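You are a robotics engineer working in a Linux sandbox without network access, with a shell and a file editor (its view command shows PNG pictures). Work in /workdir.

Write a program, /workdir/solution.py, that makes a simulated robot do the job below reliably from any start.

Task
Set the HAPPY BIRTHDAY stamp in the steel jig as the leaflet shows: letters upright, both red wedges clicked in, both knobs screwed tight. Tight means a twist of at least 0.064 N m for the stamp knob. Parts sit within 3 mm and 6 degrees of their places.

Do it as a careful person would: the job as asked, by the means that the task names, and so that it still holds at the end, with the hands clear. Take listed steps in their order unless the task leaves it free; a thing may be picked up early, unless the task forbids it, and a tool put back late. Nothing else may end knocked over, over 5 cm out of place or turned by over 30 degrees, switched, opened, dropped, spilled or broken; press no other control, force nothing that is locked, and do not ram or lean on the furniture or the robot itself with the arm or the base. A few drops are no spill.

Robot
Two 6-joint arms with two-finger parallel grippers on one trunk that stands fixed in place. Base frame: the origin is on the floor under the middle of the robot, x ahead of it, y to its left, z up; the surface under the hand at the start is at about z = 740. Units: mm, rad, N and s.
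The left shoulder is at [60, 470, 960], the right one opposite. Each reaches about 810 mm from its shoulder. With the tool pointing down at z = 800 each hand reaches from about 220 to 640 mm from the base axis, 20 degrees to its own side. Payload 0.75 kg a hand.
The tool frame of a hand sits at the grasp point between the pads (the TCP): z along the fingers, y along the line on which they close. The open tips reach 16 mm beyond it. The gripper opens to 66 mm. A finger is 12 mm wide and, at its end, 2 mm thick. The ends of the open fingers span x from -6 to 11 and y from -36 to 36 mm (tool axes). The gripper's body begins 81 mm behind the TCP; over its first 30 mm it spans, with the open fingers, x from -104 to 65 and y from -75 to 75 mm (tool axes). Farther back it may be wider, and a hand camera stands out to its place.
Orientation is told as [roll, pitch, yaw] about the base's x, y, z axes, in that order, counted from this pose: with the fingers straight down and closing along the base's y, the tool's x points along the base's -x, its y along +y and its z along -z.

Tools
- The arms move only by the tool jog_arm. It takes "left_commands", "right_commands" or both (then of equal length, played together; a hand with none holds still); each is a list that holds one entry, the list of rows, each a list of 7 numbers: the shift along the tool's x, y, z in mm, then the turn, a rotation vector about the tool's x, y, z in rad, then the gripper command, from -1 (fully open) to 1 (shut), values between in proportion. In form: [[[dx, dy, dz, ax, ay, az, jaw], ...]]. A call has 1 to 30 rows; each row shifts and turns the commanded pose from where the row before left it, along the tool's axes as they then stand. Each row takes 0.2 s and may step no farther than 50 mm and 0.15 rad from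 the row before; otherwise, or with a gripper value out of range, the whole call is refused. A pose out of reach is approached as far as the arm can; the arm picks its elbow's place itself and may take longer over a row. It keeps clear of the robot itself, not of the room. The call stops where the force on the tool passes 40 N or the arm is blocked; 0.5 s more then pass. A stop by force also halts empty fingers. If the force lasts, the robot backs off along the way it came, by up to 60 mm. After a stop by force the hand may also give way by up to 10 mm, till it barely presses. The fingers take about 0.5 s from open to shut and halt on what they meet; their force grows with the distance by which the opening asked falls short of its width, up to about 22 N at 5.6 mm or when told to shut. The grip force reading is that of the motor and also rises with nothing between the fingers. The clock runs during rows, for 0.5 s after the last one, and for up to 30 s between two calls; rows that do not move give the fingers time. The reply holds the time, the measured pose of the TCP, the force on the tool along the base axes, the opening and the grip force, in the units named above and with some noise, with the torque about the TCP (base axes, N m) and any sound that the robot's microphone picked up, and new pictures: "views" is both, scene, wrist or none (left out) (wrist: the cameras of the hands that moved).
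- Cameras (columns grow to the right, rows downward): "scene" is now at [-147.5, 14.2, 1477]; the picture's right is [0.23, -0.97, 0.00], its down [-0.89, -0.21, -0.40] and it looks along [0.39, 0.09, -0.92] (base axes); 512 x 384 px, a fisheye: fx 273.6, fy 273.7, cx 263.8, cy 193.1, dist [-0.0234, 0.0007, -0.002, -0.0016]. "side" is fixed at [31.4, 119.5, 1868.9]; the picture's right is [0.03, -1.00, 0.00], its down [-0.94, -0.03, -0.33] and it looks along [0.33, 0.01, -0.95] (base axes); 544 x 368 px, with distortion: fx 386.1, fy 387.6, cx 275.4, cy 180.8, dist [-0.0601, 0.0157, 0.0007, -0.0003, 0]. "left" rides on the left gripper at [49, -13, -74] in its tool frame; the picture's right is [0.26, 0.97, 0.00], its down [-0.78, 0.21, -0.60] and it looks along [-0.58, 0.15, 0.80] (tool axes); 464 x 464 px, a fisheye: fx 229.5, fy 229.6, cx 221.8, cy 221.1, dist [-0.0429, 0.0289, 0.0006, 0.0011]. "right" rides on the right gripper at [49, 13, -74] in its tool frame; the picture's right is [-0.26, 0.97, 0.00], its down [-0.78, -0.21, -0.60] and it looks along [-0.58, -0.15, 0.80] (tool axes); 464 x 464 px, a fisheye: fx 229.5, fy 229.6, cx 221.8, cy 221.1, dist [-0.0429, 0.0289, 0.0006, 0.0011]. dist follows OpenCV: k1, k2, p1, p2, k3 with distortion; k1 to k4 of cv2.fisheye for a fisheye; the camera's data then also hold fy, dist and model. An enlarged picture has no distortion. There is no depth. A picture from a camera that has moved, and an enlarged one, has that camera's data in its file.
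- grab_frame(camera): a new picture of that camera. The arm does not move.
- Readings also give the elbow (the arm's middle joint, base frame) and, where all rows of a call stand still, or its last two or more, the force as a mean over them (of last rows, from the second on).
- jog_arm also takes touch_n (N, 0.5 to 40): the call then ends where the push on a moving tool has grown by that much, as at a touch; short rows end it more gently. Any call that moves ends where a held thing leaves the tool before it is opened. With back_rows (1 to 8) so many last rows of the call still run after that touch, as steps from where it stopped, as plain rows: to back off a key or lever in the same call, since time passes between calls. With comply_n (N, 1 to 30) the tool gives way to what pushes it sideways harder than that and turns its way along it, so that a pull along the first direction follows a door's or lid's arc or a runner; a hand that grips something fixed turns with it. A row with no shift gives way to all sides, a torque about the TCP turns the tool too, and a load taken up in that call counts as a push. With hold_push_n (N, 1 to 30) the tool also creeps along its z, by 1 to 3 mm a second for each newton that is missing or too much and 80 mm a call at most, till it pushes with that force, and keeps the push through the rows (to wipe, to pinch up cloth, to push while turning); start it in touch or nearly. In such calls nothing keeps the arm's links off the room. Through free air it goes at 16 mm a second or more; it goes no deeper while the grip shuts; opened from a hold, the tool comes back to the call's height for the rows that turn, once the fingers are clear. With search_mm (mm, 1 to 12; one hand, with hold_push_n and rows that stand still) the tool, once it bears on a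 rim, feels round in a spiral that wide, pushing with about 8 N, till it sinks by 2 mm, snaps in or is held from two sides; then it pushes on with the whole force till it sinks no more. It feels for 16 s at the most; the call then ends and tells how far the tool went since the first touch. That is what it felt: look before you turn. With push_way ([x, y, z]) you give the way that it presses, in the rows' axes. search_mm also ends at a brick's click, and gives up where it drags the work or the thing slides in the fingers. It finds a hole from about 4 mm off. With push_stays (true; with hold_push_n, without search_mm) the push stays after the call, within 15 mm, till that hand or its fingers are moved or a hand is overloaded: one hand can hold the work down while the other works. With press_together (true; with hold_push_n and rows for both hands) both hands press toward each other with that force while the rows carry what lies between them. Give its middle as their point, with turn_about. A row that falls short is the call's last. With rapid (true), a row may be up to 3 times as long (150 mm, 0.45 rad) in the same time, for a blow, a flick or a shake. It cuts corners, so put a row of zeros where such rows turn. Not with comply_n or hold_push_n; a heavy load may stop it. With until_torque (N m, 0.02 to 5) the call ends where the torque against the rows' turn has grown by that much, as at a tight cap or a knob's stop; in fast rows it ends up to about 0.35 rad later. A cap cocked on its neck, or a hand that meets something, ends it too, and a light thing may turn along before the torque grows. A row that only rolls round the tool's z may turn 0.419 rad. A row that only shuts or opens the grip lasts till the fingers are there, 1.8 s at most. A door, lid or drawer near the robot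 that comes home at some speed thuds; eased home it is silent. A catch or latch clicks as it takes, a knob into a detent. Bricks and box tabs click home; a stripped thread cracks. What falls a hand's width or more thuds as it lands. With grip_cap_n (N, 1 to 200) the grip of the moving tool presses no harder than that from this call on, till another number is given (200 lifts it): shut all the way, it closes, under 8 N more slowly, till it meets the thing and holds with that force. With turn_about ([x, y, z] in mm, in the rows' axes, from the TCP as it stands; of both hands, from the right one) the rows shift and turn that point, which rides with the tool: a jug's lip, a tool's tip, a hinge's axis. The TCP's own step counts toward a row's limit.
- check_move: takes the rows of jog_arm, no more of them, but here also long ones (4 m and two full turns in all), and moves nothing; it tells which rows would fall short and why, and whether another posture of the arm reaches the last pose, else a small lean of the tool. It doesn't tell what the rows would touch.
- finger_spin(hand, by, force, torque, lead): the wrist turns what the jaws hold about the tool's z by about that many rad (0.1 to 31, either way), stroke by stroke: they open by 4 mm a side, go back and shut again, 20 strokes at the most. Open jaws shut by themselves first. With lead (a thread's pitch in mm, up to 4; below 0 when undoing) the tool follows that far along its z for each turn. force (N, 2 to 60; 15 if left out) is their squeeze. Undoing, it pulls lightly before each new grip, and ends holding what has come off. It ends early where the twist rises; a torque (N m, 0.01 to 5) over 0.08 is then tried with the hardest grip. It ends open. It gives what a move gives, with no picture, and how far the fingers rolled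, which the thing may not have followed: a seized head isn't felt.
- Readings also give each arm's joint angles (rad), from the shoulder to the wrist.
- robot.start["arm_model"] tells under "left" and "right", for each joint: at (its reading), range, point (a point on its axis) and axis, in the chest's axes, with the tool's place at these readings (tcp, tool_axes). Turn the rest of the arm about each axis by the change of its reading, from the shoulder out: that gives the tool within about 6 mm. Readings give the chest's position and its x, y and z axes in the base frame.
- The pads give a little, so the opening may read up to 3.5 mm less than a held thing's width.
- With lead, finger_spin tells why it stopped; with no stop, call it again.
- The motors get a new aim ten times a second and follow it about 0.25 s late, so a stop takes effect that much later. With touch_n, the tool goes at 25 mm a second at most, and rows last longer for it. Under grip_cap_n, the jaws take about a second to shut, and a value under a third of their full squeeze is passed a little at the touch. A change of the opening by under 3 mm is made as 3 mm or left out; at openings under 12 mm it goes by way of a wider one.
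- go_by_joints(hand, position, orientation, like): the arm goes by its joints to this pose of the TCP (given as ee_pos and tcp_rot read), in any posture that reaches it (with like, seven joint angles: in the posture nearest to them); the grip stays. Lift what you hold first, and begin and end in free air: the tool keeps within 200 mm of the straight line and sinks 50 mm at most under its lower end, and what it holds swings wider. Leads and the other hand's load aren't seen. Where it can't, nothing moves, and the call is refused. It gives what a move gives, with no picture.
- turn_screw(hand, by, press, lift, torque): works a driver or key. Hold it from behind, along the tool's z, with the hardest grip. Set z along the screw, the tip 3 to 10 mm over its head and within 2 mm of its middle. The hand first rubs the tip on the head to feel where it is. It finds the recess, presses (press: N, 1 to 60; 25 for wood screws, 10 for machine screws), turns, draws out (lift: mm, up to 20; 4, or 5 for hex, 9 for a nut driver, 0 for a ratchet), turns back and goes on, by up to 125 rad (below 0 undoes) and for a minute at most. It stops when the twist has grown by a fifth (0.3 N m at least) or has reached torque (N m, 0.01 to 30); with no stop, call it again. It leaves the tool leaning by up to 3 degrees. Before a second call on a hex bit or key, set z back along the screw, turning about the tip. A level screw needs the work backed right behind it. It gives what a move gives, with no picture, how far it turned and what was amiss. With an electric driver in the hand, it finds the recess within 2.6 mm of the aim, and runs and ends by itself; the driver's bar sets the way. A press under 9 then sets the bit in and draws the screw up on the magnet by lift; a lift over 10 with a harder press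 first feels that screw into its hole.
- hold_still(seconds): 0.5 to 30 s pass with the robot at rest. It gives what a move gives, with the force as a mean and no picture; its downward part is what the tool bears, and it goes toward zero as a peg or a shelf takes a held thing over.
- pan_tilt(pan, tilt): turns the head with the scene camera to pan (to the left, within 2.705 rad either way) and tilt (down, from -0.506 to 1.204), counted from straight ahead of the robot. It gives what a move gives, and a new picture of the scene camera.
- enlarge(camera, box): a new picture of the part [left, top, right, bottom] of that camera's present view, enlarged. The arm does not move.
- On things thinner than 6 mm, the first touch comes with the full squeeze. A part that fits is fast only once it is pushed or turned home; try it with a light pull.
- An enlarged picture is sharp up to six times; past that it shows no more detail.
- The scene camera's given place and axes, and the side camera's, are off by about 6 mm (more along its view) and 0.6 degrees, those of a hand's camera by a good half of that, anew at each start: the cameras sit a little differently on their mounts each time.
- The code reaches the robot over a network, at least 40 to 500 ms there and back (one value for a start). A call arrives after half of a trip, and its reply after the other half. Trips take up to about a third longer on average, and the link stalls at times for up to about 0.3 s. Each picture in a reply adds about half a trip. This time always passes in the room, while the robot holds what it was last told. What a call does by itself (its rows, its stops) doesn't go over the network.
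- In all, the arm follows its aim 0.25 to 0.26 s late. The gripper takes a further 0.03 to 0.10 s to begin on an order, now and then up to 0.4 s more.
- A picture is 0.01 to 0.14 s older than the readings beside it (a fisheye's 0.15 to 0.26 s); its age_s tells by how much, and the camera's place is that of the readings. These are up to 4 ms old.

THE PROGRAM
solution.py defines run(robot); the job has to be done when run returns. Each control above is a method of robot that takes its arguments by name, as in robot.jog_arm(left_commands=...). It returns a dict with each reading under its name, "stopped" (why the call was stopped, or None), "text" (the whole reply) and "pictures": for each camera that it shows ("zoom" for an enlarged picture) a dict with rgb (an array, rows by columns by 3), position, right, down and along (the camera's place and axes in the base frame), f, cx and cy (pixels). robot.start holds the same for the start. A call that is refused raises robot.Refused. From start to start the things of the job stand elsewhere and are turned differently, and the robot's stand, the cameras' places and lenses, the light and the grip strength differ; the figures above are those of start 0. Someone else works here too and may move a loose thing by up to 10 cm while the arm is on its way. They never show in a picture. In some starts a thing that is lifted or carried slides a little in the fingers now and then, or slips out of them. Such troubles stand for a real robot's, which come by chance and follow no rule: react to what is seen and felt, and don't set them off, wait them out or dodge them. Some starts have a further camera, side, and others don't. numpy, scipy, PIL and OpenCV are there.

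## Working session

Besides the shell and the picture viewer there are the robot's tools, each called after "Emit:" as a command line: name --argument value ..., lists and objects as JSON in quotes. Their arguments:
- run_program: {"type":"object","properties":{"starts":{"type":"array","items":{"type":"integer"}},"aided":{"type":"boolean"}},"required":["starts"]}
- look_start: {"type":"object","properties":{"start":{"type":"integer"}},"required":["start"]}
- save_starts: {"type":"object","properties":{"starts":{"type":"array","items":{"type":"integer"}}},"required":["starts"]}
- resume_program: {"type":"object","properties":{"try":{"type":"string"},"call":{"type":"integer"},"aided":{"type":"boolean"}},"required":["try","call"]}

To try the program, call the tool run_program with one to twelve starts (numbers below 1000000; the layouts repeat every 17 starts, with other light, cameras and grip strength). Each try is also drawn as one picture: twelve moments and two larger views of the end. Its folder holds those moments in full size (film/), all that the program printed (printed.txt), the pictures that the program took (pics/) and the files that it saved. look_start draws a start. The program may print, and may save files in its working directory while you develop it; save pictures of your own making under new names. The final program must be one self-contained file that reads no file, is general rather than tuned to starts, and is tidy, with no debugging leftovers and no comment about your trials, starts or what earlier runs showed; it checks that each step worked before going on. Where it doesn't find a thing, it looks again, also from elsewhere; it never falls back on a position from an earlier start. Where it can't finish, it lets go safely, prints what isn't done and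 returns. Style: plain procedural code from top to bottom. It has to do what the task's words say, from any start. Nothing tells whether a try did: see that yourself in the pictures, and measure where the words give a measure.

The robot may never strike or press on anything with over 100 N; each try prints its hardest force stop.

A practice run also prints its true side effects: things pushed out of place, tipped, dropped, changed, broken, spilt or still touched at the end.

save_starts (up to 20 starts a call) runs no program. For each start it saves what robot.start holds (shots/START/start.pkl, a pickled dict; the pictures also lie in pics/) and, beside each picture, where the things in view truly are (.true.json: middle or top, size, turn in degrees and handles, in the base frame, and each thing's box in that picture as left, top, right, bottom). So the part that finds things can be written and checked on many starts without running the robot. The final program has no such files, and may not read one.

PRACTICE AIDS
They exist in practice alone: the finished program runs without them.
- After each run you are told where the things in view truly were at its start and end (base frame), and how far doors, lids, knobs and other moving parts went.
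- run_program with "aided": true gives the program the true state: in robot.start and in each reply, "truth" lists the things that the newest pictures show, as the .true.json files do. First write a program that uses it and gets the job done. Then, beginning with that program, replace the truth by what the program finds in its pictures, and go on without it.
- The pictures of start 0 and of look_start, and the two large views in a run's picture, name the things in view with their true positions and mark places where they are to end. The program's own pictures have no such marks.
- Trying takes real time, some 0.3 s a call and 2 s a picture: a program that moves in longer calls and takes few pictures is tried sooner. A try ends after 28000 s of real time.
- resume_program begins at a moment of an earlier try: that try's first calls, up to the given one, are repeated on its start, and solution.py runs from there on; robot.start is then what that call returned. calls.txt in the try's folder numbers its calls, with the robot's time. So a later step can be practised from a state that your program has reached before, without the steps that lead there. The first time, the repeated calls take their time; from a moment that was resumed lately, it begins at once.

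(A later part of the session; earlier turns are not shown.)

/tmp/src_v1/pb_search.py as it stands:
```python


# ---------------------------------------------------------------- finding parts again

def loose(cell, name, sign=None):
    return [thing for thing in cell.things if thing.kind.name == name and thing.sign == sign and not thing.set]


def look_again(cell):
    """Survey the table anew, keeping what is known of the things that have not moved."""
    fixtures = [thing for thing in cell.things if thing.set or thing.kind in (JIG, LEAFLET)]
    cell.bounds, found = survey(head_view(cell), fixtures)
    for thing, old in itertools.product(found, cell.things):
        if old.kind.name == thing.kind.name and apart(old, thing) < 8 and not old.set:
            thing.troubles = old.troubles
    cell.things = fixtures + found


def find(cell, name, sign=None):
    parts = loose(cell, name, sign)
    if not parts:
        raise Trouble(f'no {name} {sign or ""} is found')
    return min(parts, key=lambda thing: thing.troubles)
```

```bash
cd /workdir && cat src/p7_clearance.py src/p8_calibration.py src/p9_plan.py
```

```text
# ---------------------------------------------------------------- keeping clear of things

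def hand_balls(arm, opening):
    """Balls (x, y, z, radius) that cover a hand, in the tool's axes."""
    balls = [(55, -14 * arm.side, -83, 16), (35, 0, -102, 19), (-82, 0, -122, 31), (-45, 0, -112, 25),
             (0, 0, -135, 48), (0, 0, -175, 42), (0, 0, -205, 48)] + [(0, y, -97, 24) for y in range(-60, 61, 20)]
    for s in (-1, 1):
        for share in (0.02, 0.1, 0.2, 0.32, 0.46, 0.62, 0.8, 1):
            (left, right), (inner, outer), z = (tip + share * np.subtract(root, tip) for tip, root in FINGER)
            radius, y = (outer - inner) / 2, s * (opening + inner + outer) / 2
            balls += [(x, y, z, radius) for x in np.linspace(left + 0.6 * radius, right - 0.6 * radius, 4)]
        balls += [(x, s * (opening / 2 + 12), z, 13) for x in (-9, 16) for z in (-34, -50, -66)]
    return np.array(balls)


def load_balls(kind, hold):
    points = kind.shape.points[::len(kind.shape.points) // 80]
    return np.c_[carry(hold, points), np.zeros(len(points))]


def boxes_of(things):
    return [(thing.pose @ place, half, rounding) for thing in things for place, half, rounding in thing.kind.boxes]


def obstacles(cell, *but):
    """Boxes (pose, half sizes, rounding) for table, walls, the robot's deck, the next table and the things."""
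    (_, right), (back, left) = cell.bounds
    room = [((0, -2000, 0), (2000, 2000, TABLE)), ((0, -2000, 0), (2000, right, 2000)),
            ((back, -2000, 0), (2000, 2000, 2000)), ((-500, -700, 0), (182, 700, 835)), ((0, left, 0), (2000, 2000, 860))]
    return ([(rigid(np.add(low, high) / 2), np.subtract(high, low) / 2, 0.0) for low, high in room]
            + boxes_of([thing for thing in cell.things if thing not in but]))


def clearance(poses, balls, boxes, enough):
    """For each pose, the gap between balls that ride on it and the nearest box, up to what is enough."""
    gaps = np.full(len(poses), float(enough))
    centres = carry(poses, balls[:, :3]).reshape(-1, 3)
    radii, owners = np.tile(balls[:, 3], len(poses)), np.repeat(np.arange(len(poses)), len(balls))
    low, high = (np.ascontiguousarray(centres.T + s * (radii + enough)) for s in (-1, 1))
    for pose, half, rounding in boxes if len(poses) else ():
        middle, extent = origin(pose)[:, None], np.abs(pose[:3, :3]) @ half[:, None]
        near = np.flatnonzero(((low < middle + extent) & (high > middle - extent)).all(0))
        beyond = np.abs((centres[near] - origin(pose)) @ pose[:3, :3]) - half + rounding
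        distance = norm(np.maximum(beyond, 0), axis=1) + np.minimum(beyond.max(1), 0) - rounding
        np.minimum.at(gaps, owners[near], distance - radii[near])
    return gaps


FOREARM_BALLS = np.array([(0, 0, z, 45) for z in range(0, 300, 50)], float)


def arm_clearance(arm, joints, opening, boxes, enough, load=np.zeros((0, 4))):
    _, forearm, tool = links(arm, joints)
    return np.minimum(clearance(tool, np.vstack([hand_balls(arm, opening), load]), boxes, enough),
                      clearance(forearm, FOREARM_BALLS, boxes, enough))


def strain(joints):
    """A cost that grows as a joint nears the end of its range, and is infinite beyond it."""
    slack = np.nan_to_num(np.minimum(joints - JOINT_LOW, JOINT_HIGH - joints), nan=-1).min(-1)
    return np.where(slack > 0, np.exp(-slack / 0.12), np.inf)


def sweep(arm, start, end):
    """Joint angles evenly on the way from one set to another, a row apart."""
    tools = tool_at(arm, np.linspace(start, end, 11))
    changes = inv(tools[:-1]) @ tools[1:]
    rows = 10 * max(norm(origin(changes), axis=1).max() / 36, norm(turn_of(changes), axis=1).max() / 0.135)
    return np.linspace(start, end, 2 + int(max(rows, np.abs(end - start).max() / 0.25)))[1:]


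def parking(arm):
    return joints_for(arm, rigid((250, 480 * arm.side, 1000)) @ DOWN)


def travel(cell, arm, tool):
    """Go to a pose through free air, in an arc as high as it takes. The other arm is parked first."""
    goal, start = joints_for(arm, tool), arm.joints
    if not np.isfinite(goal).all():
        raise Trouble(f'a place is out of the {arm.name} arm\'s reach')
    if np.abs(goal - parking(arm)).max() > 0.01:
        park(cell, *[other for other in cell.arms if other is not arm])
    boxes = obstacles(cell, arm.load)
    load = load_balls(arm.load.kind, arm.hold) if arm.load else np.zeros((0, 4))
    opening = max(arm.opening, arm.width)
    ends = arm_clearance(arm, np.array([start, goal]), opening, boxes, 25, load)
    best = (-np.inf, None)
    for middle, lift in itertools.product(([], [parking(arm)]), (0.05, 0.12, 0.22, 0.35)):
        up = np.array([0, -lift, 0, 0, 0, 0])
        stops = [start, start + up, *middle, goal + up, goal]
        legs = [sweep(arm, *leg) for leg in zip(stops, stops[1:])]
        gaps = [arm_clearance(arm, leg, opening, boxes, 25, load).min() for leg in legs]
        room = min(gaps[0] - (ends[0] - 25), *gaps[1:-1], gaps[-1] - (ends[1] - 25))
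        best = max(best, (room, legs), key=lambda route: route[0])
        if room > 22:
            break
    if best[0] < 8:
        raise Trouble(f'the {arm.name} arm has no free way')
    follow(cell, arm, np.vstack([start, *best[1]]))


def park(cell, *arms):
    for arm in arms:
        if not arm.parked:
            travel(cell, arm, tool_at(arm, parking(arm)))
            arm.parked = True


# ---------------------------------------------------------------- taking pictures

def enlarged(cell, camera, view, points):
    """An enlarged picture of the part of a camera's whole view that holds these points."""
    pixels, size = project(view, points), np.array(view.rgb.shape[1::-1])
    low, high = np.clip(pixels.min(0), 0, size - 40), np.clip(pixels.max(0), 40, size)
    box = [int(value) for value in (*low, *np.maximum(high, low + 40))]
    return view_of(cell.robot.enlarge(camera=camera, box=box)['pictures']['zoom'])


def head_view(cell):
    """A sharp view of the whole table, with the arms out of the way."""
    park(cell, *cell.arms)
    whole = view_of(cell.robot.grab_frame(camera='scene')['pictures']['scene'])
    tiles = [enlarged(cell, 'scene', whole, block((x - 155, x + 155), (y - 180, y + 180), (TABLE,)))
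             for x in (350, 640) for y in (300, -40, -380)]
    view = stitch(whole, tiles)
    view.pose = cell.head_error @ view.pose
    view.tint = table_tint([view])
    return view


def hand_view(cell, arm, points):
    """An enlarged view of these points by a hand's camera, with the camera's true pose."""
    arm.lens.pose = arm.tool @ arm.mount
    nominal = arm.read @ arm.nominal_mount
    view = enlarged(cell, arm.name, arm.lens, points)
    locate(arm, rigid(origin(view.pose) - origin(nominal)) @ arm.read)
    view.pose, view.tint = arm.lens.pose @ inv(nominal) @ view.pose, arm.tint
    return view


def around(centre, reach):
    return centre + reach * np.vstack([np.eye(3), -np.eye(3)])


# ---------------------------------------------------------------- calibration

def finger_outline(opening):
    """A model of the open fingers' outline as the hand's camera sees it."""
    (tip_xs, root_xs), (tip_ys, root_ys), (tip_z, root_z) = FINGER
    points, ways = [], []
    for s in (-1, 1):
        inner, outer, inner_root, outer_root = s * (opening / 2 + np.array([*tip_ys, *root_ys]))
        back = np.array([tip_xs[0], inner, tip_z])
        for a, b, count in ((back, (tip_xs[1], inner, tip_z), 12), (back, (root_xs[0], inner_root, root_z), 20),
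                            (np.array([tip_xs[1], outer, tip_z]), (16.1, outer_root, root_z), 20)):
            points += list(np.linspace(a, b, count + 2)[1:-1])
            ways += [unit(b - a)] * count
    facing = np.tile(unit(X - Z), (len(points), 1))
    return Record(faces=[], points=np.array(points), ways=np.array(ways), first=facing, second=facing,
                  sharp=np.ones(len(points), bool), middle=np.array([48.0, 0, -74]))


def finger_sightings(arm, shots):
    """The open fingers' tips in the tool's axes, and the directions in which the hand's camera sees them."""
    views = [Record(**{**vars(view), 'pose': arm.mount}) for view, _ in shots]
    tool, share = fit(views, finger_outline(arm.width), np.eye(4), (3, 1.5, 1.5, 0.3, 0.3, 0.3), arm.mount)
    points = block(FINGER[0][0], (-arm.width / 2, arm.width / 2), FINGER[2][:1])[:4 * (share > 0.7)]
    return points, unit(carry(inv(arm.mount) @ tool, points))


def calibration_tour(cell, arm, marks, count):
    """Joint angles as unlike as can be, well clear of everything, from which the hand sees several marks."""
    random = np.random.default_rng(1).uniform
    places = random((260, -40, 845), (620, 520, 930), (3000, 3)) * (1, arm.side, 1)
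    spin, lean, roll = random((0, 0, 0), (360, 50, 360), (3000, 3)).T * DEG
    joints = joints_for(arm, rigid(places) @ about(Z, spin) @ about(Y, lean) @ about(Z, roll) @ DOWN)
    joints = joints[strain(joints) < 0.5]
    cameras = tool_at(arm, joints) @ arm.mount
    sights = marks - origin(cameras)[:, None]
    ahead = (unit(sights) * cameras[:, None, :3, 2]).sum(2)
    shown = ((norm(sights, axis=2) < 330) & (ahead > 0.68) & (unit(sights)[..., 2] < -0.5)).sum(1)
    free = arm_clearance(arm, joints, WIDE_OPEN, obstacles(cell), 60) > 55
    joints = joints[free & (shown >= min(4, np.sort(shown * free)[-8 * count]))]
    scaled, chosen = joints / joints.std(0), [0]
    while len(chosen) < count:
        chosen.append(norm(scaled[:, None] - scaled[chosen], axis=2).min(1).argmax())
    tour = [arm.joints]
    while chosen:
        tour.append(joints[chosen.pop(np.abs(joints[chosen] - tour[-1]).max(1).argmin())])
    return tour[1:]


def sightings(view, stamps, reach):
    """Which of the stamps' tops a view shows, and in which directions of the camera's own axes."""
    numbers, ways = [], []
    for number, stamp in enumerate(stamps):
        top = carry(stamp.pose, STAMP_HEIGHT * Z)
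        sight = top - origin(view.pose)
        if in_picture(view, project(view, top), 15) and norm(sight) < 1.6 * view.focal[0] and unit(sight)[2] < -0.4:
            scores = likeness(view, stamp.pose, [stamp.sign], reach)[0]
            if scores[1:-1, 1:-1].max() > 0.72:
                numbers.append(number)
                ways.append(unit(carry(inv(view.pose) @ stamp.pose, peak_of(scores) + STAMP_HEIGHT * Z)))
    return np.array(numbers, int), np.reshape(ways, (-1, 3))


HEAD_SPREAD = np.array([7, 7, 9, 0.012, 0.012, 0.012])
ARM_SPREAD = np.array([0.015] * 3 + [0.05] * 3 + [3, 3, 6] + [0.008] * 3 + [3, 1.5, 0.7])


def adjust(cell, head, shots, fingers, stamps, reach):
    """Find the head camera's pose, the arms' errors and the stamps' places that best agree with the pictures.

    An arm's errors are its joint offsets, its camera's pose on the mount and the shift of its shoulder.
    Returns the smaller of the two arms' counts of sightings that agree with the result.
    """
    nominal = inv(cell.head_error) @ head.pose
    tops = np.array([carry(stamp.pose, STAMP_HEIGHT * Z) for stamp in stamps])
    from_head, from_hands = sightings(head, stamps, 4), []
    for arm, taken in zip(cell.arms, shots):
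        rows = []
        for shot, (view, joints) in enumerate(taken):
            view.pose = tool_at(arm, joints + arm.offsets) @ arm.mount
            rows += [(shot, number, *way) for number, way in zip(*sightings(view, stamps, reach))]
        rows = np.reshape(rows, (-1, 5))
        from_hands.append((np.array([joints for _, joints in taken]), *rows[:, :2].T.astype(int), rows[:, 2:]))

    def unpack(x):
        arms = [Record(offsets=values[:6], mount=arm.nominal_mount @ rigid(values[6:9], values[9:12]),
                       shoulder=arm.nominal_shoulder + values[12:])
                for arm, values in zip(cell.arms, x[6:36].reshape(2, -1) * ARM_SPREAD)]
        shifts = np.c_[30 * x[36:].reshape(-1, 2), np.zeros(len(stamps))]
        return nominal @ rigid(*(x[:6] * HEAD_SPREAD).reshape(2, 3)), arms, shifts

    def errors(x):
        camera, arms, shifts = unpack(x)
        parts = [(unit(carry(inv(camera), (tops + shifts)[from_head[0]])) - from_head[1]) / 0.0004]
        for arm, (joints, shot, number, ways) in zip(arms, from_hands):
            back = inv(tool_at(arm, joints + arm.offsets) @ arm.mount)[shot]
            parts.append((unit(carry(back, (tops + shifts)[number, None])[:, 0]) - ways) / 0.0015)
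        return parts + [(unit(carry(inv(arm.mount), points)) - ways) / 0.001 for arm, (points, ways) in zip(arms, fingers)]

    x = np.zeros(36 + 2 * len(stamps))
    for scale in (30, 8, 3, 1.5):
        for _ in range(2):
            weights = [1 / np.hypot(1, norm(part, axis=1, keepdims=True) / scale) for part in errors(x)]
            x = least_squares(lambda y: np.r_[np.vstack([w * e for w, e in zip(weights, errors(y))]).ravel(), y],
                              x, max_nfev=3).x
    head.pose, arms, shifts = unpack(x)
    cell.head_error = head.pose @ inv(nominal)
    for arm, found in zip(cell.arms, arms):
        vars(arm).update(vars(found))
        locate(arm, arm.read)
    for stamp, shift in zip(stamps, shifts):
        stamp.pose = rigid(shift) @ stamp.pose
    return min((norm(part, axis=1) < 3).sum() for part in errors(x)[1:3])


def calibrate(cell):
    """Let both hands look at the stamps from many sides, and work out where cameras and tools truly are."""
    note(cell, cell.robot.pan_tilt(pan=0.0, tilt=0.87))
    head = head_view(cell)
    cell.bounds = table_bounds(head)
    cell.things = survey(head, cell.bounds, [])
    stamps = [thing for thing in cell.things if thing.sign and upright(thing)]
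    if len(stamps) < 8:
        raise Trouble('too few stamps can be read to calibrate by')
    marks = np.array([carry(stamp.pose, STAMP_HEIGHT * Z) for stamp in stamps])
    shots = []
    for arm in cell.arms:
        shots.append([])
        for joints in calibration_tour(cell, arm, marks, 12):
            travel(cell, arm, tool_at(arm, joints))
            view = view_of(cell.robot.grab_frame(camera=arm.name)['pictures'][arm.name])
            shots[-1].append((view, read_joints(arm, view.pose @ inv(arm.nominal_mount))))
        arm.tint = table_tint([view for view, _ in shots[-1]])
    adjust(cell, head, shots, [], stamps, 50)
    for reach in (12, 4):
        fingers = [finger_sightings(arm, taken) for arm, taken in zip(cell.arms, shots)]
        agreeing = adjust(cell, head, shots, fingers, stamps, reach)
    if agreeing < 25:
        raise Trouble('the calibration does not agree with the pictures')
    park(cell, *cell.arms)
    cell.bounds, cell.things = table_bounds(head), []


# ---------------------------------------------------------------- planning how to get a part to its place

JAW_GAP = 4.5
MOVE_COST = 2.0


def hover(tool):
    """The pose above a grasp at which the fingertips clear everything on the table."""
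    return raised(tool, np.maximum(TABLE + 60 - carry(tool, FINGERTIP)[..., 2], 25))


def grasp_costs(arm, kind, poses, boxes, gap):
    """The cost of each grasp of a part at each of these poses: by reach alone, or with boxes by room as well."""
    slopes = np.einsum('...i,gij->...gj', poses[..., 2, :3], kind.grasps[:, :3, :3])
    usable = np.nonzero((slopes[..., 2] < -np.cos(58 * DEG)) & (np.abs(slopes[..., 1]) < 0.52))
    tools, widths = poses[usable[:-1]] @ kind.grasps[usable[-1]], kind.widths[usable[-1]]
    joints = joints_for(arm, tools)
    cost = 2 * strain(joints) + 1.5 * (1 + tools[:, 2, 2]) + 4 * np.abs(tools[:, 2, 1])
    for width in np.unique(widths[np.isfinite(cost)]) if boxes else ():
        chosen = np.flatnonzero(np.isfinite(cost) & (widths == width))
        above = joints_for(arm, hover(tools[chosen]))
        fine = np.isfinite(strain(above)) & (np.abs(above - joints[chosen]).max(1) < 0.6)
        gaps = np.zeros(len(chosen))
        gaps[fine] = np.minimum(arm_clearance(arm, joints[chosen[fine]], width + 2 * gap, boxes, 15),
                                arm_clearance(arm, above[fine], WIDE_OPEN, boxes, 20) - 5)
        cost[chosen] += np.where(gaps > 1, 4 * np.exp(-gaps / 2.5), np.inf)
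    costs = np.full(slopes.shape[:-1], np.inf, np.float32)
    costs[usable] = cost
    return costs


def hold_costs(cell, kind, poses, boxes=None, gap=JAW_GAP):
    """Costs by pose, twin and hold. A hold is an arm with a grasp in which the fingers touch with their tips alone."""
    snug = np.zeros(len(kind.grasps))
    for width in np.unique(kind.widths):
        room = clearance(kind.grasps[kind.widths == width], hand_balls(cell.arms[1], width + 4), kind.boxes, 5)
        snug[kind.widths == width] = np.where(room > 1, 0, np.inf)
    return np.concatenate([grasp_costs(arm, kind, poses[:, None] @ kind.twins, boxes, gap) + snug.astype(np.float32)
                           for arm in cell.arms], 2)


def pick_costs(cell, thing, boxes):
    """The ways to take a part up: costs by skew, twin and hold, and for each skew the part's pose and the jaws' gap.

    The jaws may close somewhat askew on a part that is hard to reach, which turns it square to them.
    """
    ways = []
    for skew in np.array([0] if thing.kind is FRAME else [0, -10, 10, -20, 20, -28, 28]) * DEG:
        if not ways or ways[0][0].min() > 2:
            pose, gap = rigid(middle_of(thing), skew * Z) @ rigid(-middle_of(thing)) @ thing.pose, JAW_GAP + 12 * abs(skew)
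            ways.append((hold_costs(cell, thing.kind, pose[None], boxes, gap)[0] + 9 * abs(skew), pose, gap))
    return [np.array(column) for column in zip(*ways)]


def stages_for(cell, thing, rests=None):
    """Some free places on the table where a part can be put down to be gripped anew, and a cost for each."""
    (_, right), (back, left) = cell.bounds
    taken = np.ones((500, 800), np.uint8)
    taken[110:int(back / 2), int(right / 2) + 400:int(left / 2) + 400] = 0
    for pose, half, _ in boxes_of([other for other in cell.things if other is not thing]):
        corners = carry(pose, block(*zip(-half, half)))[:, 1::-1] / 2 + (400, 0)
        cv2.fillConvexPoly(taken, cv2.convexHull(np.rint(corners).astype(np.int32)), 1)
    room = 2 * ndimage.distance_transform_edt(1 - taken).astype(np.float32)
    random, count = cell.random, 12000
    places = rigid(random.uniform((240, -560, TABLE), (600, 420, TABLE), (count, 3)),
                   np.multiply.outer(random.uniform(0, 2 * np.pi, count), Z))
    rests = np.array(rests or thing.kind.rests[:-1] or thing.kind.rests)
    chosen = random.integers(0, len(rests), count)
    poses = places @ rests[chosen]
    gaps = sample(room, carry(poses, load_balls(thing.kind, np.eye(4))[:, :3])[..., 1::-1] / 2 + (400, 0)).min(1)
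    costs = (np.where(gaps > 8, 2 * np.exp(-gaps / 20), np.inf) + 0.5 * (chosen > 0)
             + norm(origin(places)[:, :2] - (320, -60), axis=1) / 500)
    order = np.argsort(costs + random.uniform(0, 6, count))[:2400 // max(len(thing.kind.twins), 8)]
    order = order[np.isfinite(costs[order])]
    return poses[order], costs[order]


def cheapest_chain(costs, tolls, ends):
    """The cost of the cheapest way from the first state to one of the last few, and its (hold, next state) moves.

    Costs are by state and by hold; a move needs one hold at both of its ends.
    """
    reached = np.where(np.arange(len(costs)) == 0, 0, np.inf)
    layers, best = [], (np.inf, [])
    while len(layers) < 4 and reached.min() + MOVE_COST < best[0]:
        picks = reached[:, None] + costs
        places = picks.min(0) + costs
        layers.append((picks.argmin(0), places.argmin(1)))
        reached = places.min(1) + tolls + MOVE_COST
        state = len(costs) - ends + reached[-ends:].argmin()
        if reached[state] < best[0]:
            best = (reached[state], [])
            for sources, holds in layers[::-1]:
                best[1].insert(0, (holds[state], state))
                state = sources[holds[state]]
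        reached[0] = reached[-ends:] = np.inf
    return best


def plan_move(cell, thing, goal=None, extra=0.0):
    """The first move of the best way to get a part to its goal, or else to any free place; None if there is none.

    Extra is a further cost at the goal for each arm and grasp. In the move, `approach` is the tool's pose in the
    part's axes before the jaws close, `grasp` the same after, and `target` the pose to put the part in.
    """
    kind, others = thing.kind, obstacles(cell, thing)
    picks, sources, gaps = pick_costs(cell, thing, others)
    picks += cell.random.uniform(0, max(cell.failures - 1, 0), picks.shape[-1] // 6).repeat(6)
    poses, tolls, total, chain = np.zeros((0, 4, 4)), np.zeros(1), np.inf, []
    costs = np.zeros((0, *picks.shape[1:]), np.float32)
    if goal is not None:
        poses, tolls = goal[None], np.zeros(2)
        costs = hold_costs(cell, kind, poses, others) + np.float32(np.ravel(extra))
        total, chain = cheapest_chain(np.vstack([picks.min((0, 1)), costs.min(1)]), tolls, 1)
    if total > 2 * MOVE_COST + 2.5 and np.isfinite(picks).any():
        stages, fees = stages_for(cell, thing)
        ends, checked = len(poses) or len(stages), {len(stages)}
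        poses, tolls = np.vstack([stages, poses]), np.insert(tolls, 1, fees)
        costs = np.vstack([hold_costs(cell, kind, stages), costs])
        least = np.vstack([picks.min((0, 1)), costs.min(1)])
        while ends:
            total, chain = cheapest_chain(least, tolls, ends)
            doubtful = [state - 1 for _, state in chain if state - 1 not in checked]
            if not doubtful:
                break
            costs[doubtful] = hold_costs(cell, kind, poses[doubtful], others)
            least[1:][doubtful] = costs[doubtful].min(1)
            least[1:][np.setdiff1d(range(len(poses)), [*checked, *doubtful])] += 0.1
            checked.update(doubtful)
    if not chain:
        return None
    hold, state = chain[0]
    side, number = divmod(hold, len(kind.grasps))
    skew, twin = divmod(picks[..., hold].argmin(), len(kind.twins))
    return Record(thing=thing, arm=cell.arms[side], grasp=kind.grasps[number], width=kind.widths[number],
                  gap=gaps[skew], last=len(chain) == 1, cost=total,
                  approach=inv(thing.pose) @ sources[skew] @ kind.twins[twin] @ kind.grasps[number],
                  target=poses[state - 1] @ kind.twins[costs[state - 1, :, hold].argmin()])
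```

```bash
cd /workdir && cat src/pa_skills.py src/pb_search.py
```

```text
# ---------------------------------------------------------------- measuring with a hand's camera

def finger_faces(side):
    (tip_xs, root_xs), (tip_ys, root_ys), (tip_z, root_z) = FINGER
    root = block(root_xs, side * np.array(root_ys), (root_z,))
    return [faces_of(np.vstack([root, end])) for end in (block(tip_xs, side * np.array(tip_ys), (tip_z,)),
                                                         block((-22, 33), (2 * side, 26 * side), (-62,)))]


FINGER_FACES = {side: finger_faces(side) for side in (-1, 1)}
ON_TABLE = (3, 3, 1, 0.4, 0.4, 5)
IN_HAND = (2, 0.4, 2, 0.7, 5, 0.7)


def apart(thing, other):
    return norm(middle_of(thing) - middle_of(other))


def end_for_end(thing):
    middle = thing.kind.shape.middle
    return thing.pose @ rigid(middle, np.pi * X) @ rigid(-middle)


def screens_near(cell, thing):
    return [(faces, other.pose, 0.3) for other in cell.things for faces in other.kind.shape.faces
            if other is not thing and not other.doubtful
            and apart(thing, other) < thing.kind.radius + other.kind.radius + 40]


def measure(cell, arm, view, thing, spread, axes=None):
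    """Fit a thing's pose in a hand's view. Keeps it and returns the share of edges found if that is enough, else 0."""
    screens = [(faces, arm.tool @ rigid(side * arm.width / 2 * Y), 0.7)
               for side, solids in FINGER_FACES.items() for faces in solids]
    pose, share = fit([view], thing.kind.shape, thing.pose, spread, axes, screens + screens_near(cell, thing))
    if share < 0.4:
        return 0.0
    thing.pose = pose
    if thing is arm.load:
        arm.hold = inv(arm.tool) @ pose
    return share


def view_on(cell, arm, thing):
    return hand_view(cell, arm, around(middle_of(thing), min(thing.kind.radius + 18, 90)))


def misread(view, thing):
    """Whether a view shows a stamp to have another sign, or to be turned another way, than it was taken to."""
    seen = thing_of(thing.kind, thing.pose)
    if thing.sign is None or not identify(view, seen, 2, 90) or seen.lead < 0.03:
        return False
    return seen.sign != thing.sign or (seen.sign != FLOWER and seen.pose[:3, 0] @ thing.pose[:3, 0] < 0.5)


def doubt(thing, reason):
    """Mark a part as one to be looked for anew, and give the trouble that this is."""
    thing.set, thing.doubtful, thing.examined = False, True, False
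    return Trouble(f'the {thing.kind.name} {reason}')


def confirm(cell, arm, thing):
    """Measure a part before it is gripped, and make sure that it lies as the plan took it to."""
    view = view_on(cell, arm, thing)
    spread = np.multiply(ON_TABLE, (1, 1, 1, 1, 1, 0.3) if thing.kind is FRAME else 1)
    share = measure(cell, arm, view, thing, spread)
    if thing.kind is WEDGE and not thing.examined:
        pose, thing.pose = thing.pose, end_for_end(thing)
        if measure(cell, arm, view, thing, spread) > max(share, 0.6):
            thing.examined = True
            raise Trouble('the wedge lies the other way round')
        thing.pose = pose
    if share < (0.4 if thing.examined else 0.55) or misread(view, thing):
        raise doubt(thing, 'is not as it was seen')


def see_load(cell, arm, view):
    """Measure how the hand holds its load."""
    spread = np.multiply(IN_HAND, (1, 1, 1, 1, 0.4, 1) if arm.load.kind is FRAME else 1)
    share = 0.0
    for width in (1, 3):
        before = arm.hold
        found = measure(cell, arm, view, arm.load, width * spread, arm.tool)
        arm.hold, share = (arm.hold, found) if found > share else (before, share)
        arm.load.pose = arm.tool @ arm.hold
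        if share > 0.8:
            break
    return share


def check_load(cell, arm, view=None):
    if arm.width < 8:
        raise Trouble(f'the {arm.load.kind.name} has slipped out of the fingers')
    if not see_load(cell, arm, view or view_on(cell, arm, arm.load)):
        raise Trouble(f'the {arm.load.kind.name} is not seen between the fingers')


def slants():
    """Many turns of a hand that points more or less down."""
    spin, lean, roll = np.random.default_rng(2).uniform(0, (360, 60, 360), (2500, 3)).T * DEG
    return about(Z, spin) @ about(Y, lean) @ about(Z, roll) @ DOWN


def go_to_best(cell, tools, costs):
    """Take an open hand to the cheapest of these poses that has room to spare. Returns its arm and the pose."""
    choices = []
    for arm in cell.arms:
        joints = joints_for(arm, tools)
        totals = costs + strain(joints) + 0.3 * arm.parked
        best = [k for k in np.argsort(totals)[:300] if np.isfinite(totals[k])]
        gaps = arm_clearance(arm, joints[best], WIDE_OPEN, obstacles(cell), 13)
        choices += [(totals[k], arm, tools[k]) for k, gap in zip(best, gaps) if gap > 12]
    if not choices:
        raise Trouble('no hand can get to a place')
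    _, arm, tool = min(choices, key=lambda choice: choice[0])
    arm.opening = WIDE_OPEN
    travel(cell, arm, tool)
    return arm, tool


def look_at(cell, point, way, distance, reach):
    """A view of what is within reach of a point, by a hand that is a distance off and sees it from about this way."""
    tools = rigid(point) @ slants() @ rigid(-distance * Z)
    sights = unit(carry(tools, (49, 0, -74)) - point)
    arm, _ = go_to_best(cell, tools, 4 * norm(sights - unit(way), axis=1))
    return hand_view(cell, arm, around(point, reach))


# ---------------------------------------------------------------- picking up and putting down

def take(cell, move):
    """Look at a part from above it, grip it and lift it."""
    arm, thing = move.arm, move.thing
    arm.opening = WIDE_OPEN
    travel(cell, arm, hover(thing.pose @ move.approach))
    confirm(cell, arm, thing)
    tool = thing.pose @ move.approach
    lift = max(TABLE + 3 - carry(tool, block(FINGER[0][0], (-15, 15), FINGER[2][:1]))[:, 2].min(), 0)
    tool = raised(tool, lift)
    thing.examined = False
    set_jaws(cell, arm, min(move.width + 2 * move.gap, WIDE_OPEN))
    glide(cell, arm, hover(tool), raised(tool, 18))
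    settle(cell, arm, raised(tool, 9), 2.0)
    settle(cell, arm, tool, 1.3)
    set_jaws(cell, arm, 0.0)
    if not -4.5 < arm.width - move.width < move.gap:
        raise doubt(thing, 'is not between the fingers')
    arm.load, arm.hold = thing, rigid(-lift * tool[2, :3]) @ inv(move.grasp)
    glide(cell, arm, hover(tool))
    check_load(cell, arm)


def rise(cell, arm):
    """Lift a hand that is low down straight up, as far as the arm can."""
    if carry(arm.goal, FINGERTIP)[2] < TABLE + 70:
        way = line(arm.goal, hover(arm.goal), 8)
        glide(cell, arm, *way[np.isfinite(joints_for(arm, way)).all(1)][-1:], touching=True)


def let_go(cell, arm, gap=JAW_GAP):
    """Open the jaws and lift the hand clear."""
    ease(cell, arm)
    arm.load = None
    set_jaws(cell, arm, min(arm.width + 2 + 2 * gap, WIDE_OPEN) if arm.opening == 0 else arm.opening)
    rise(cell, arm)
    set_jaws(cell, arm, WIDE_OPEN)


def check_room(cell, arm, pose):
    """Make sure that the hand, as it now holds its load, can put it in a pose."""
    joints = joints_for(arm, (pose @ inv(arm.hold))[None])
    if not np.isfinite(joints).all() or arm_clearance(arm, joints, arm.width + 6, obstacles(cell, arm.load), 1) < -1.5:
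        raise Trouble(f'the {arm.load.kind.name} has shifted too far in the fingers')


def set_down(cell, arm, target):
    thing, tool = arm.load, target @ inv(arm.hold)
    glide(cell, arm, hover(tool), raised(tool, 8))
    settle(cell, arm, raised(tool, 3), 2.0)
    glide(cell, arm, raised(tool, -2))
    let_go(cell, arm)
    thing.pose = target


def put_down(cell, arm, target):
    travel(cell, arm, hover(target @ inv(arm.hold)))
    check_load(cell, arm)
    check_room(cell, arm, target)
    set_down(cell, arm, target)


def put_aside(cell, arm):
    """Put the load down at any free place, however it is held."""
    thing = arm.load
    see_load(cell, arm, view_on(cell, arm, thing))
    as_held = Record(grasps=inv(arm.hold)[None], widths=np.array([arm.width + 1]))
    for rests in (None, [resting(thing.kind.shape, thing.pose)]):
        stages, fees = stages_for(cell, thing, rests)
        poses = stages[:, None] @ thing.kind.twins
        costs = grasp_costs(arm, as_held, poses, obstacles(cell, thing), JAW_GAP)[..., 0] + fees[:, None]
        if np.isfinite(costs).any():
            target = poses.reshape(-1, 4, 4)[costs.argmin()]
            travel(cell, arm, hover(target @ inv(arm.hold)))
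            return set_down(cell, arm, target)
    raise Trouble(f'there is no place to put the {thing.kind.name} down')


def free_hands(cell):
    """After a trouble, leave both hands empty, open and clear of things."""
    for arm in cell.arms:
        if arm.load:
            ease(cell, arm)
            rise(cell, arm)
            if arm.width > 8:
                put_aside(cell, arm)
            else:
                cell.things.remove(arm.load)
        if arm.opening < WIDE_OPEN:
            let_go(cell, arm)


def make_room(cell, thing):
    """Move the loose neighbour away that most hinders the gripping of a part."""
    def hindrance(other):
        freed = np.isfinite(pick_costs(cell, thing, obstacles(cell, thing, other))[0]).any()
        return apart(thing, other) + 150 * (other.sign in cell.homes) + 200 * (not freed)

    near = [other for other in loose(cell) if other is not thing and not other.doubtful and apart(thing, other) < 150]
    if np.isfinite(pick_costs(cell, thing, obstacles(cell, thing, *near))[0]).any():
        for other in sorted(near, key=hindrance):
            move = plan_move(cell, other)
            if move:
                cell.shifted.add(other.sign)
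                take(cell, move)
                return put_down(cell, move.arm, move.target)
    raise doubt(thing, 'cannot be reached')


def bring(cell, parts, goal=None, extra=0.0):
    """Get the handiest of some parts into the hand that can put it in a goal, or else in any free place.

    It goes by way of the table if need be. Returns that arm and the pose to put the part in.
    """
    for _ in range(7):
        moves = [move for move in (plan_move(cell, thing, goal, extra) for thing in parts) if move]
        if not moves:
            make_room(cell, parts[0])
            continue
        move = min(moves, key=lambda move: move.cost)
        take(cell, move)
        if move.last:
            return move.arm, move.target
        put_down(cell, move.arm, move.target)
        parts = [move.thing]
    raise Trouble(f'there is no way to bring the {parts[0].kind.name}')


# ---------------------------------------------------------------- keeping track of the parts

ROWS = {SLOT_MIDDLE: FLOWER + 'HAPPY' + FLOWER, -SLOT_MIDDLE: 'BIRTHDAY'}
PARTS = Counter([('stamp', sign) for row in ROWS.values() for sign in row]
                + [(name, None) for name in ('frame', 'wedge', 'wedge', 'knob', 'knob')])


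def loose(cell):
    return [thing for thing in cell.things if not thing.set and thing.kind not in (JIG, LEAFLET)]


def lacking(cell):
    """The names of the parts, and of the spare stamps, that are not accounted for."""
    wanted = PARTS + Counter(('stamp', sign) for sign in cell.homes)
    found = Counter((thing.kind.name, thing.sign) for thing in cell.things if not thing.doubtful)
    return {name for name, _ in wanted - found}


def near_jig(cell, thing, margin):
    """Whether a part comes within a margin of the jig, seen from above."""
    corners = carry(inv(cell.jig.pose) @ thing.pose, thing.kind.shape.corners)
    return thing.kind is not FRAME and (np.abs(corners[:, :2]) < (127 + margin, 53 + margin)).all(1).any()


def look_again(cell):
    """Survey the table with the head camera, keeping what the hands have found out about parts that lie as before."""
    earlier = loose(cell)
    known = [thing for thing in cell.things if thing not in earlier]
    found = survey(head_view(cell), cell.bounds, known)
    cell.things = known + found
    cell.jig = next((thing for thing in cell.things if thing.kind is JIG), None)
    if cell.jig is None:
        raise Trouble('the jig is not found')
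    for thing in loose(cell):
        thing.doubtful = near_jig(cell, thing, 0) or thing.kind in STAMPS and not (thing.sign and upright(thing))
        for old in earlier:
            if old.kind.name == thing.kind.name and apart(old, thing) < thing.kind.radius / 2:
                thing.doubtful |= old.doubtful
                if old.examined:
                    vars(thing).update(vars(old))


def pose_in(cell, views, thing):
    """The kind and pose of a part, however it lies, that best fit some views, and the share of its edges found."""
    middle, screens = middle_of(thing), screens_near(cell, thing)
    if thing.kind is not FRAME:
        places, scores = middle + level_grid(*[np.arange(-24, 25, 3)] * 2, 0).reshape(-1, 1, 3), 0
        places = places + np.multiply.outer(np.arange(-15, 37, 3), Z)
        for view in views:
            free = colours_in(view)['red' if thing.kind is WEDGE else 'wood']
            for other in cell.things:
                if other is not thing and not other.doubtful and other.kind not in (JIG, FRAME, LEAFLET):
                    claim(view, free, other)
            blur = 10 * view.focal[0] / norm(middle - origin(view.pose))
            scores = scores + sample(cv2.GaussianBlur(free.astype(np.float32), (0, 0), blur), project(view, places))
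        middle = places.reshape(-1, 3)[(scores - norm(places - middle, axis=2) / 300).argmax()]
    turns = rigid(middle, GUESSES[:200, 3:] * (0.08 if thing.kind is FRAME else 1.4)) @ rigid(-origin(thing.pose))
    trials = [(kind, turn @ thing.pose @ rigid(-kind.shape.middle), 0)
              for kind in (STAMPS if thing.kind in STAMPS else [thing.kind]) for turn in turns]
    for spread, keep in ((4, 20), (3, 6), (1.5, 1)):
        spread = np.repeat([spread, spread * 60 / thing.kind.radius], 3)
        trials = [(kind, *fit(views, kind.shape, pose, spread, None, screens)) for kind, pose, _ in trials]
        trials = sorted(trials, key=lambda trial: -trial[2])[:keep]
    return trials[0]


def read_stamp(cell, stamp, views):
    """Read a stamp that may have its top at either end. Unread, it is taken to have its top at the lower end."""
    stamp.sign, stamp.lead = None, 0.0
    for closer in (False, False, True, True):
        way = stamp.pose[:3, 2]
        if closer and way[2] > -0.5:
            views = [look_at(cell, carry(stamp.pose, STAMP_HEIGHT * Z), way + 0.7 * Z, 70, 35)]
        if any([identify(view, stamp, 2, 90) for view in views]):
            return
        stamp.pose = end_for_end(stamp)
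    if stamp.pose[2, 2] > 0:
        stamp.pose = end_for_end(stamp)


def examine(cell, thing):
    """Look closely at a part from two sides, and strike it off if it is not there. A stamp on its face is turned up."""
    for _ in range(3):
        side = cell.random.uniform(0, 2 * np.pi)
        views = [look_at(cell, middle_of(thing), carry(about(Z, side + turn), (0.55, 0, 1)), 50 + thing.kind.radius,
                         thing.kind.radius + 30) for turn in (0, np.pi)]
        thing.kind, thing.pose, share = pose_in(cell, views, thing)
        twice = any(apart(thing, other) < 8 for other in cell.things if other is not thing and not other.doubtful
                    and other.kind.name == thing.kind.name)
        if share < 0.5 or twice:
            return cell.things.remove(thing)
        thing.doubtful, thing.examined = False, True
        if thing.kind in STAMPS:
            read_stamp(cell, thing, views)
        if thing.sign or thing.kind not in STAMPS:
            return
        thing.doubtful = True
        put_down(cell, *bring(cell, [thing]))


def take_stock(cell):
    """Account for all parts: by the head camera, then by the hands' cameras. What has fallen on the jig is taken off."""
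    look_again(cell)
    spots = [origin(cell.jig.pose), *level_grid((330, 580), range(-480, 500, 240), TABLE).reshape(-1, 3)]
    while lacking(cell):
        unsure = [thing for thing in loose(cell) if thing.kind.name in lacking(cell) and not thing.examined
                  and (thing.doubtful or not spots)]
        if unsure:
            examine(cell, min(unsure, key=lambda thing: thing.lead))
        elif spots:
            for thing in survey(look_at(cell, spots.pop(0), Z, 140, 150), cell.bounds, cell.things):
                thing.doubtful = True
                cell.things.append(thing)
        else:
            break
    cell.things = [thing for thing in cell.things if not (thing.doubtful and near_jig(cell, thing, 0))]
    for thing in loose(cell):
        if thing.sign and ('stamp', thing.sign) not in PARTS and upright(thing):
            cell.homes.setdefault(thing.sign, thing.pose)
        if near_jig(cell, thing, -1):
            put_down(cell, *bring(cell, [thing]))
    cell.unsure = False


def find(cell, name, sign=None):
    """The loose parts of this name and sign."""
    if cell.unsure:
        take_stock(cell)
    parts = [thing for thing in loose(cell) if (thing.kind.name, thing.sign) == (name, sign) and not thing.doubtful]
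    if not parts:
        raise Trouble(f'no {name} {sign} is found' if sign else f'no {name} is found')
    return parts
```

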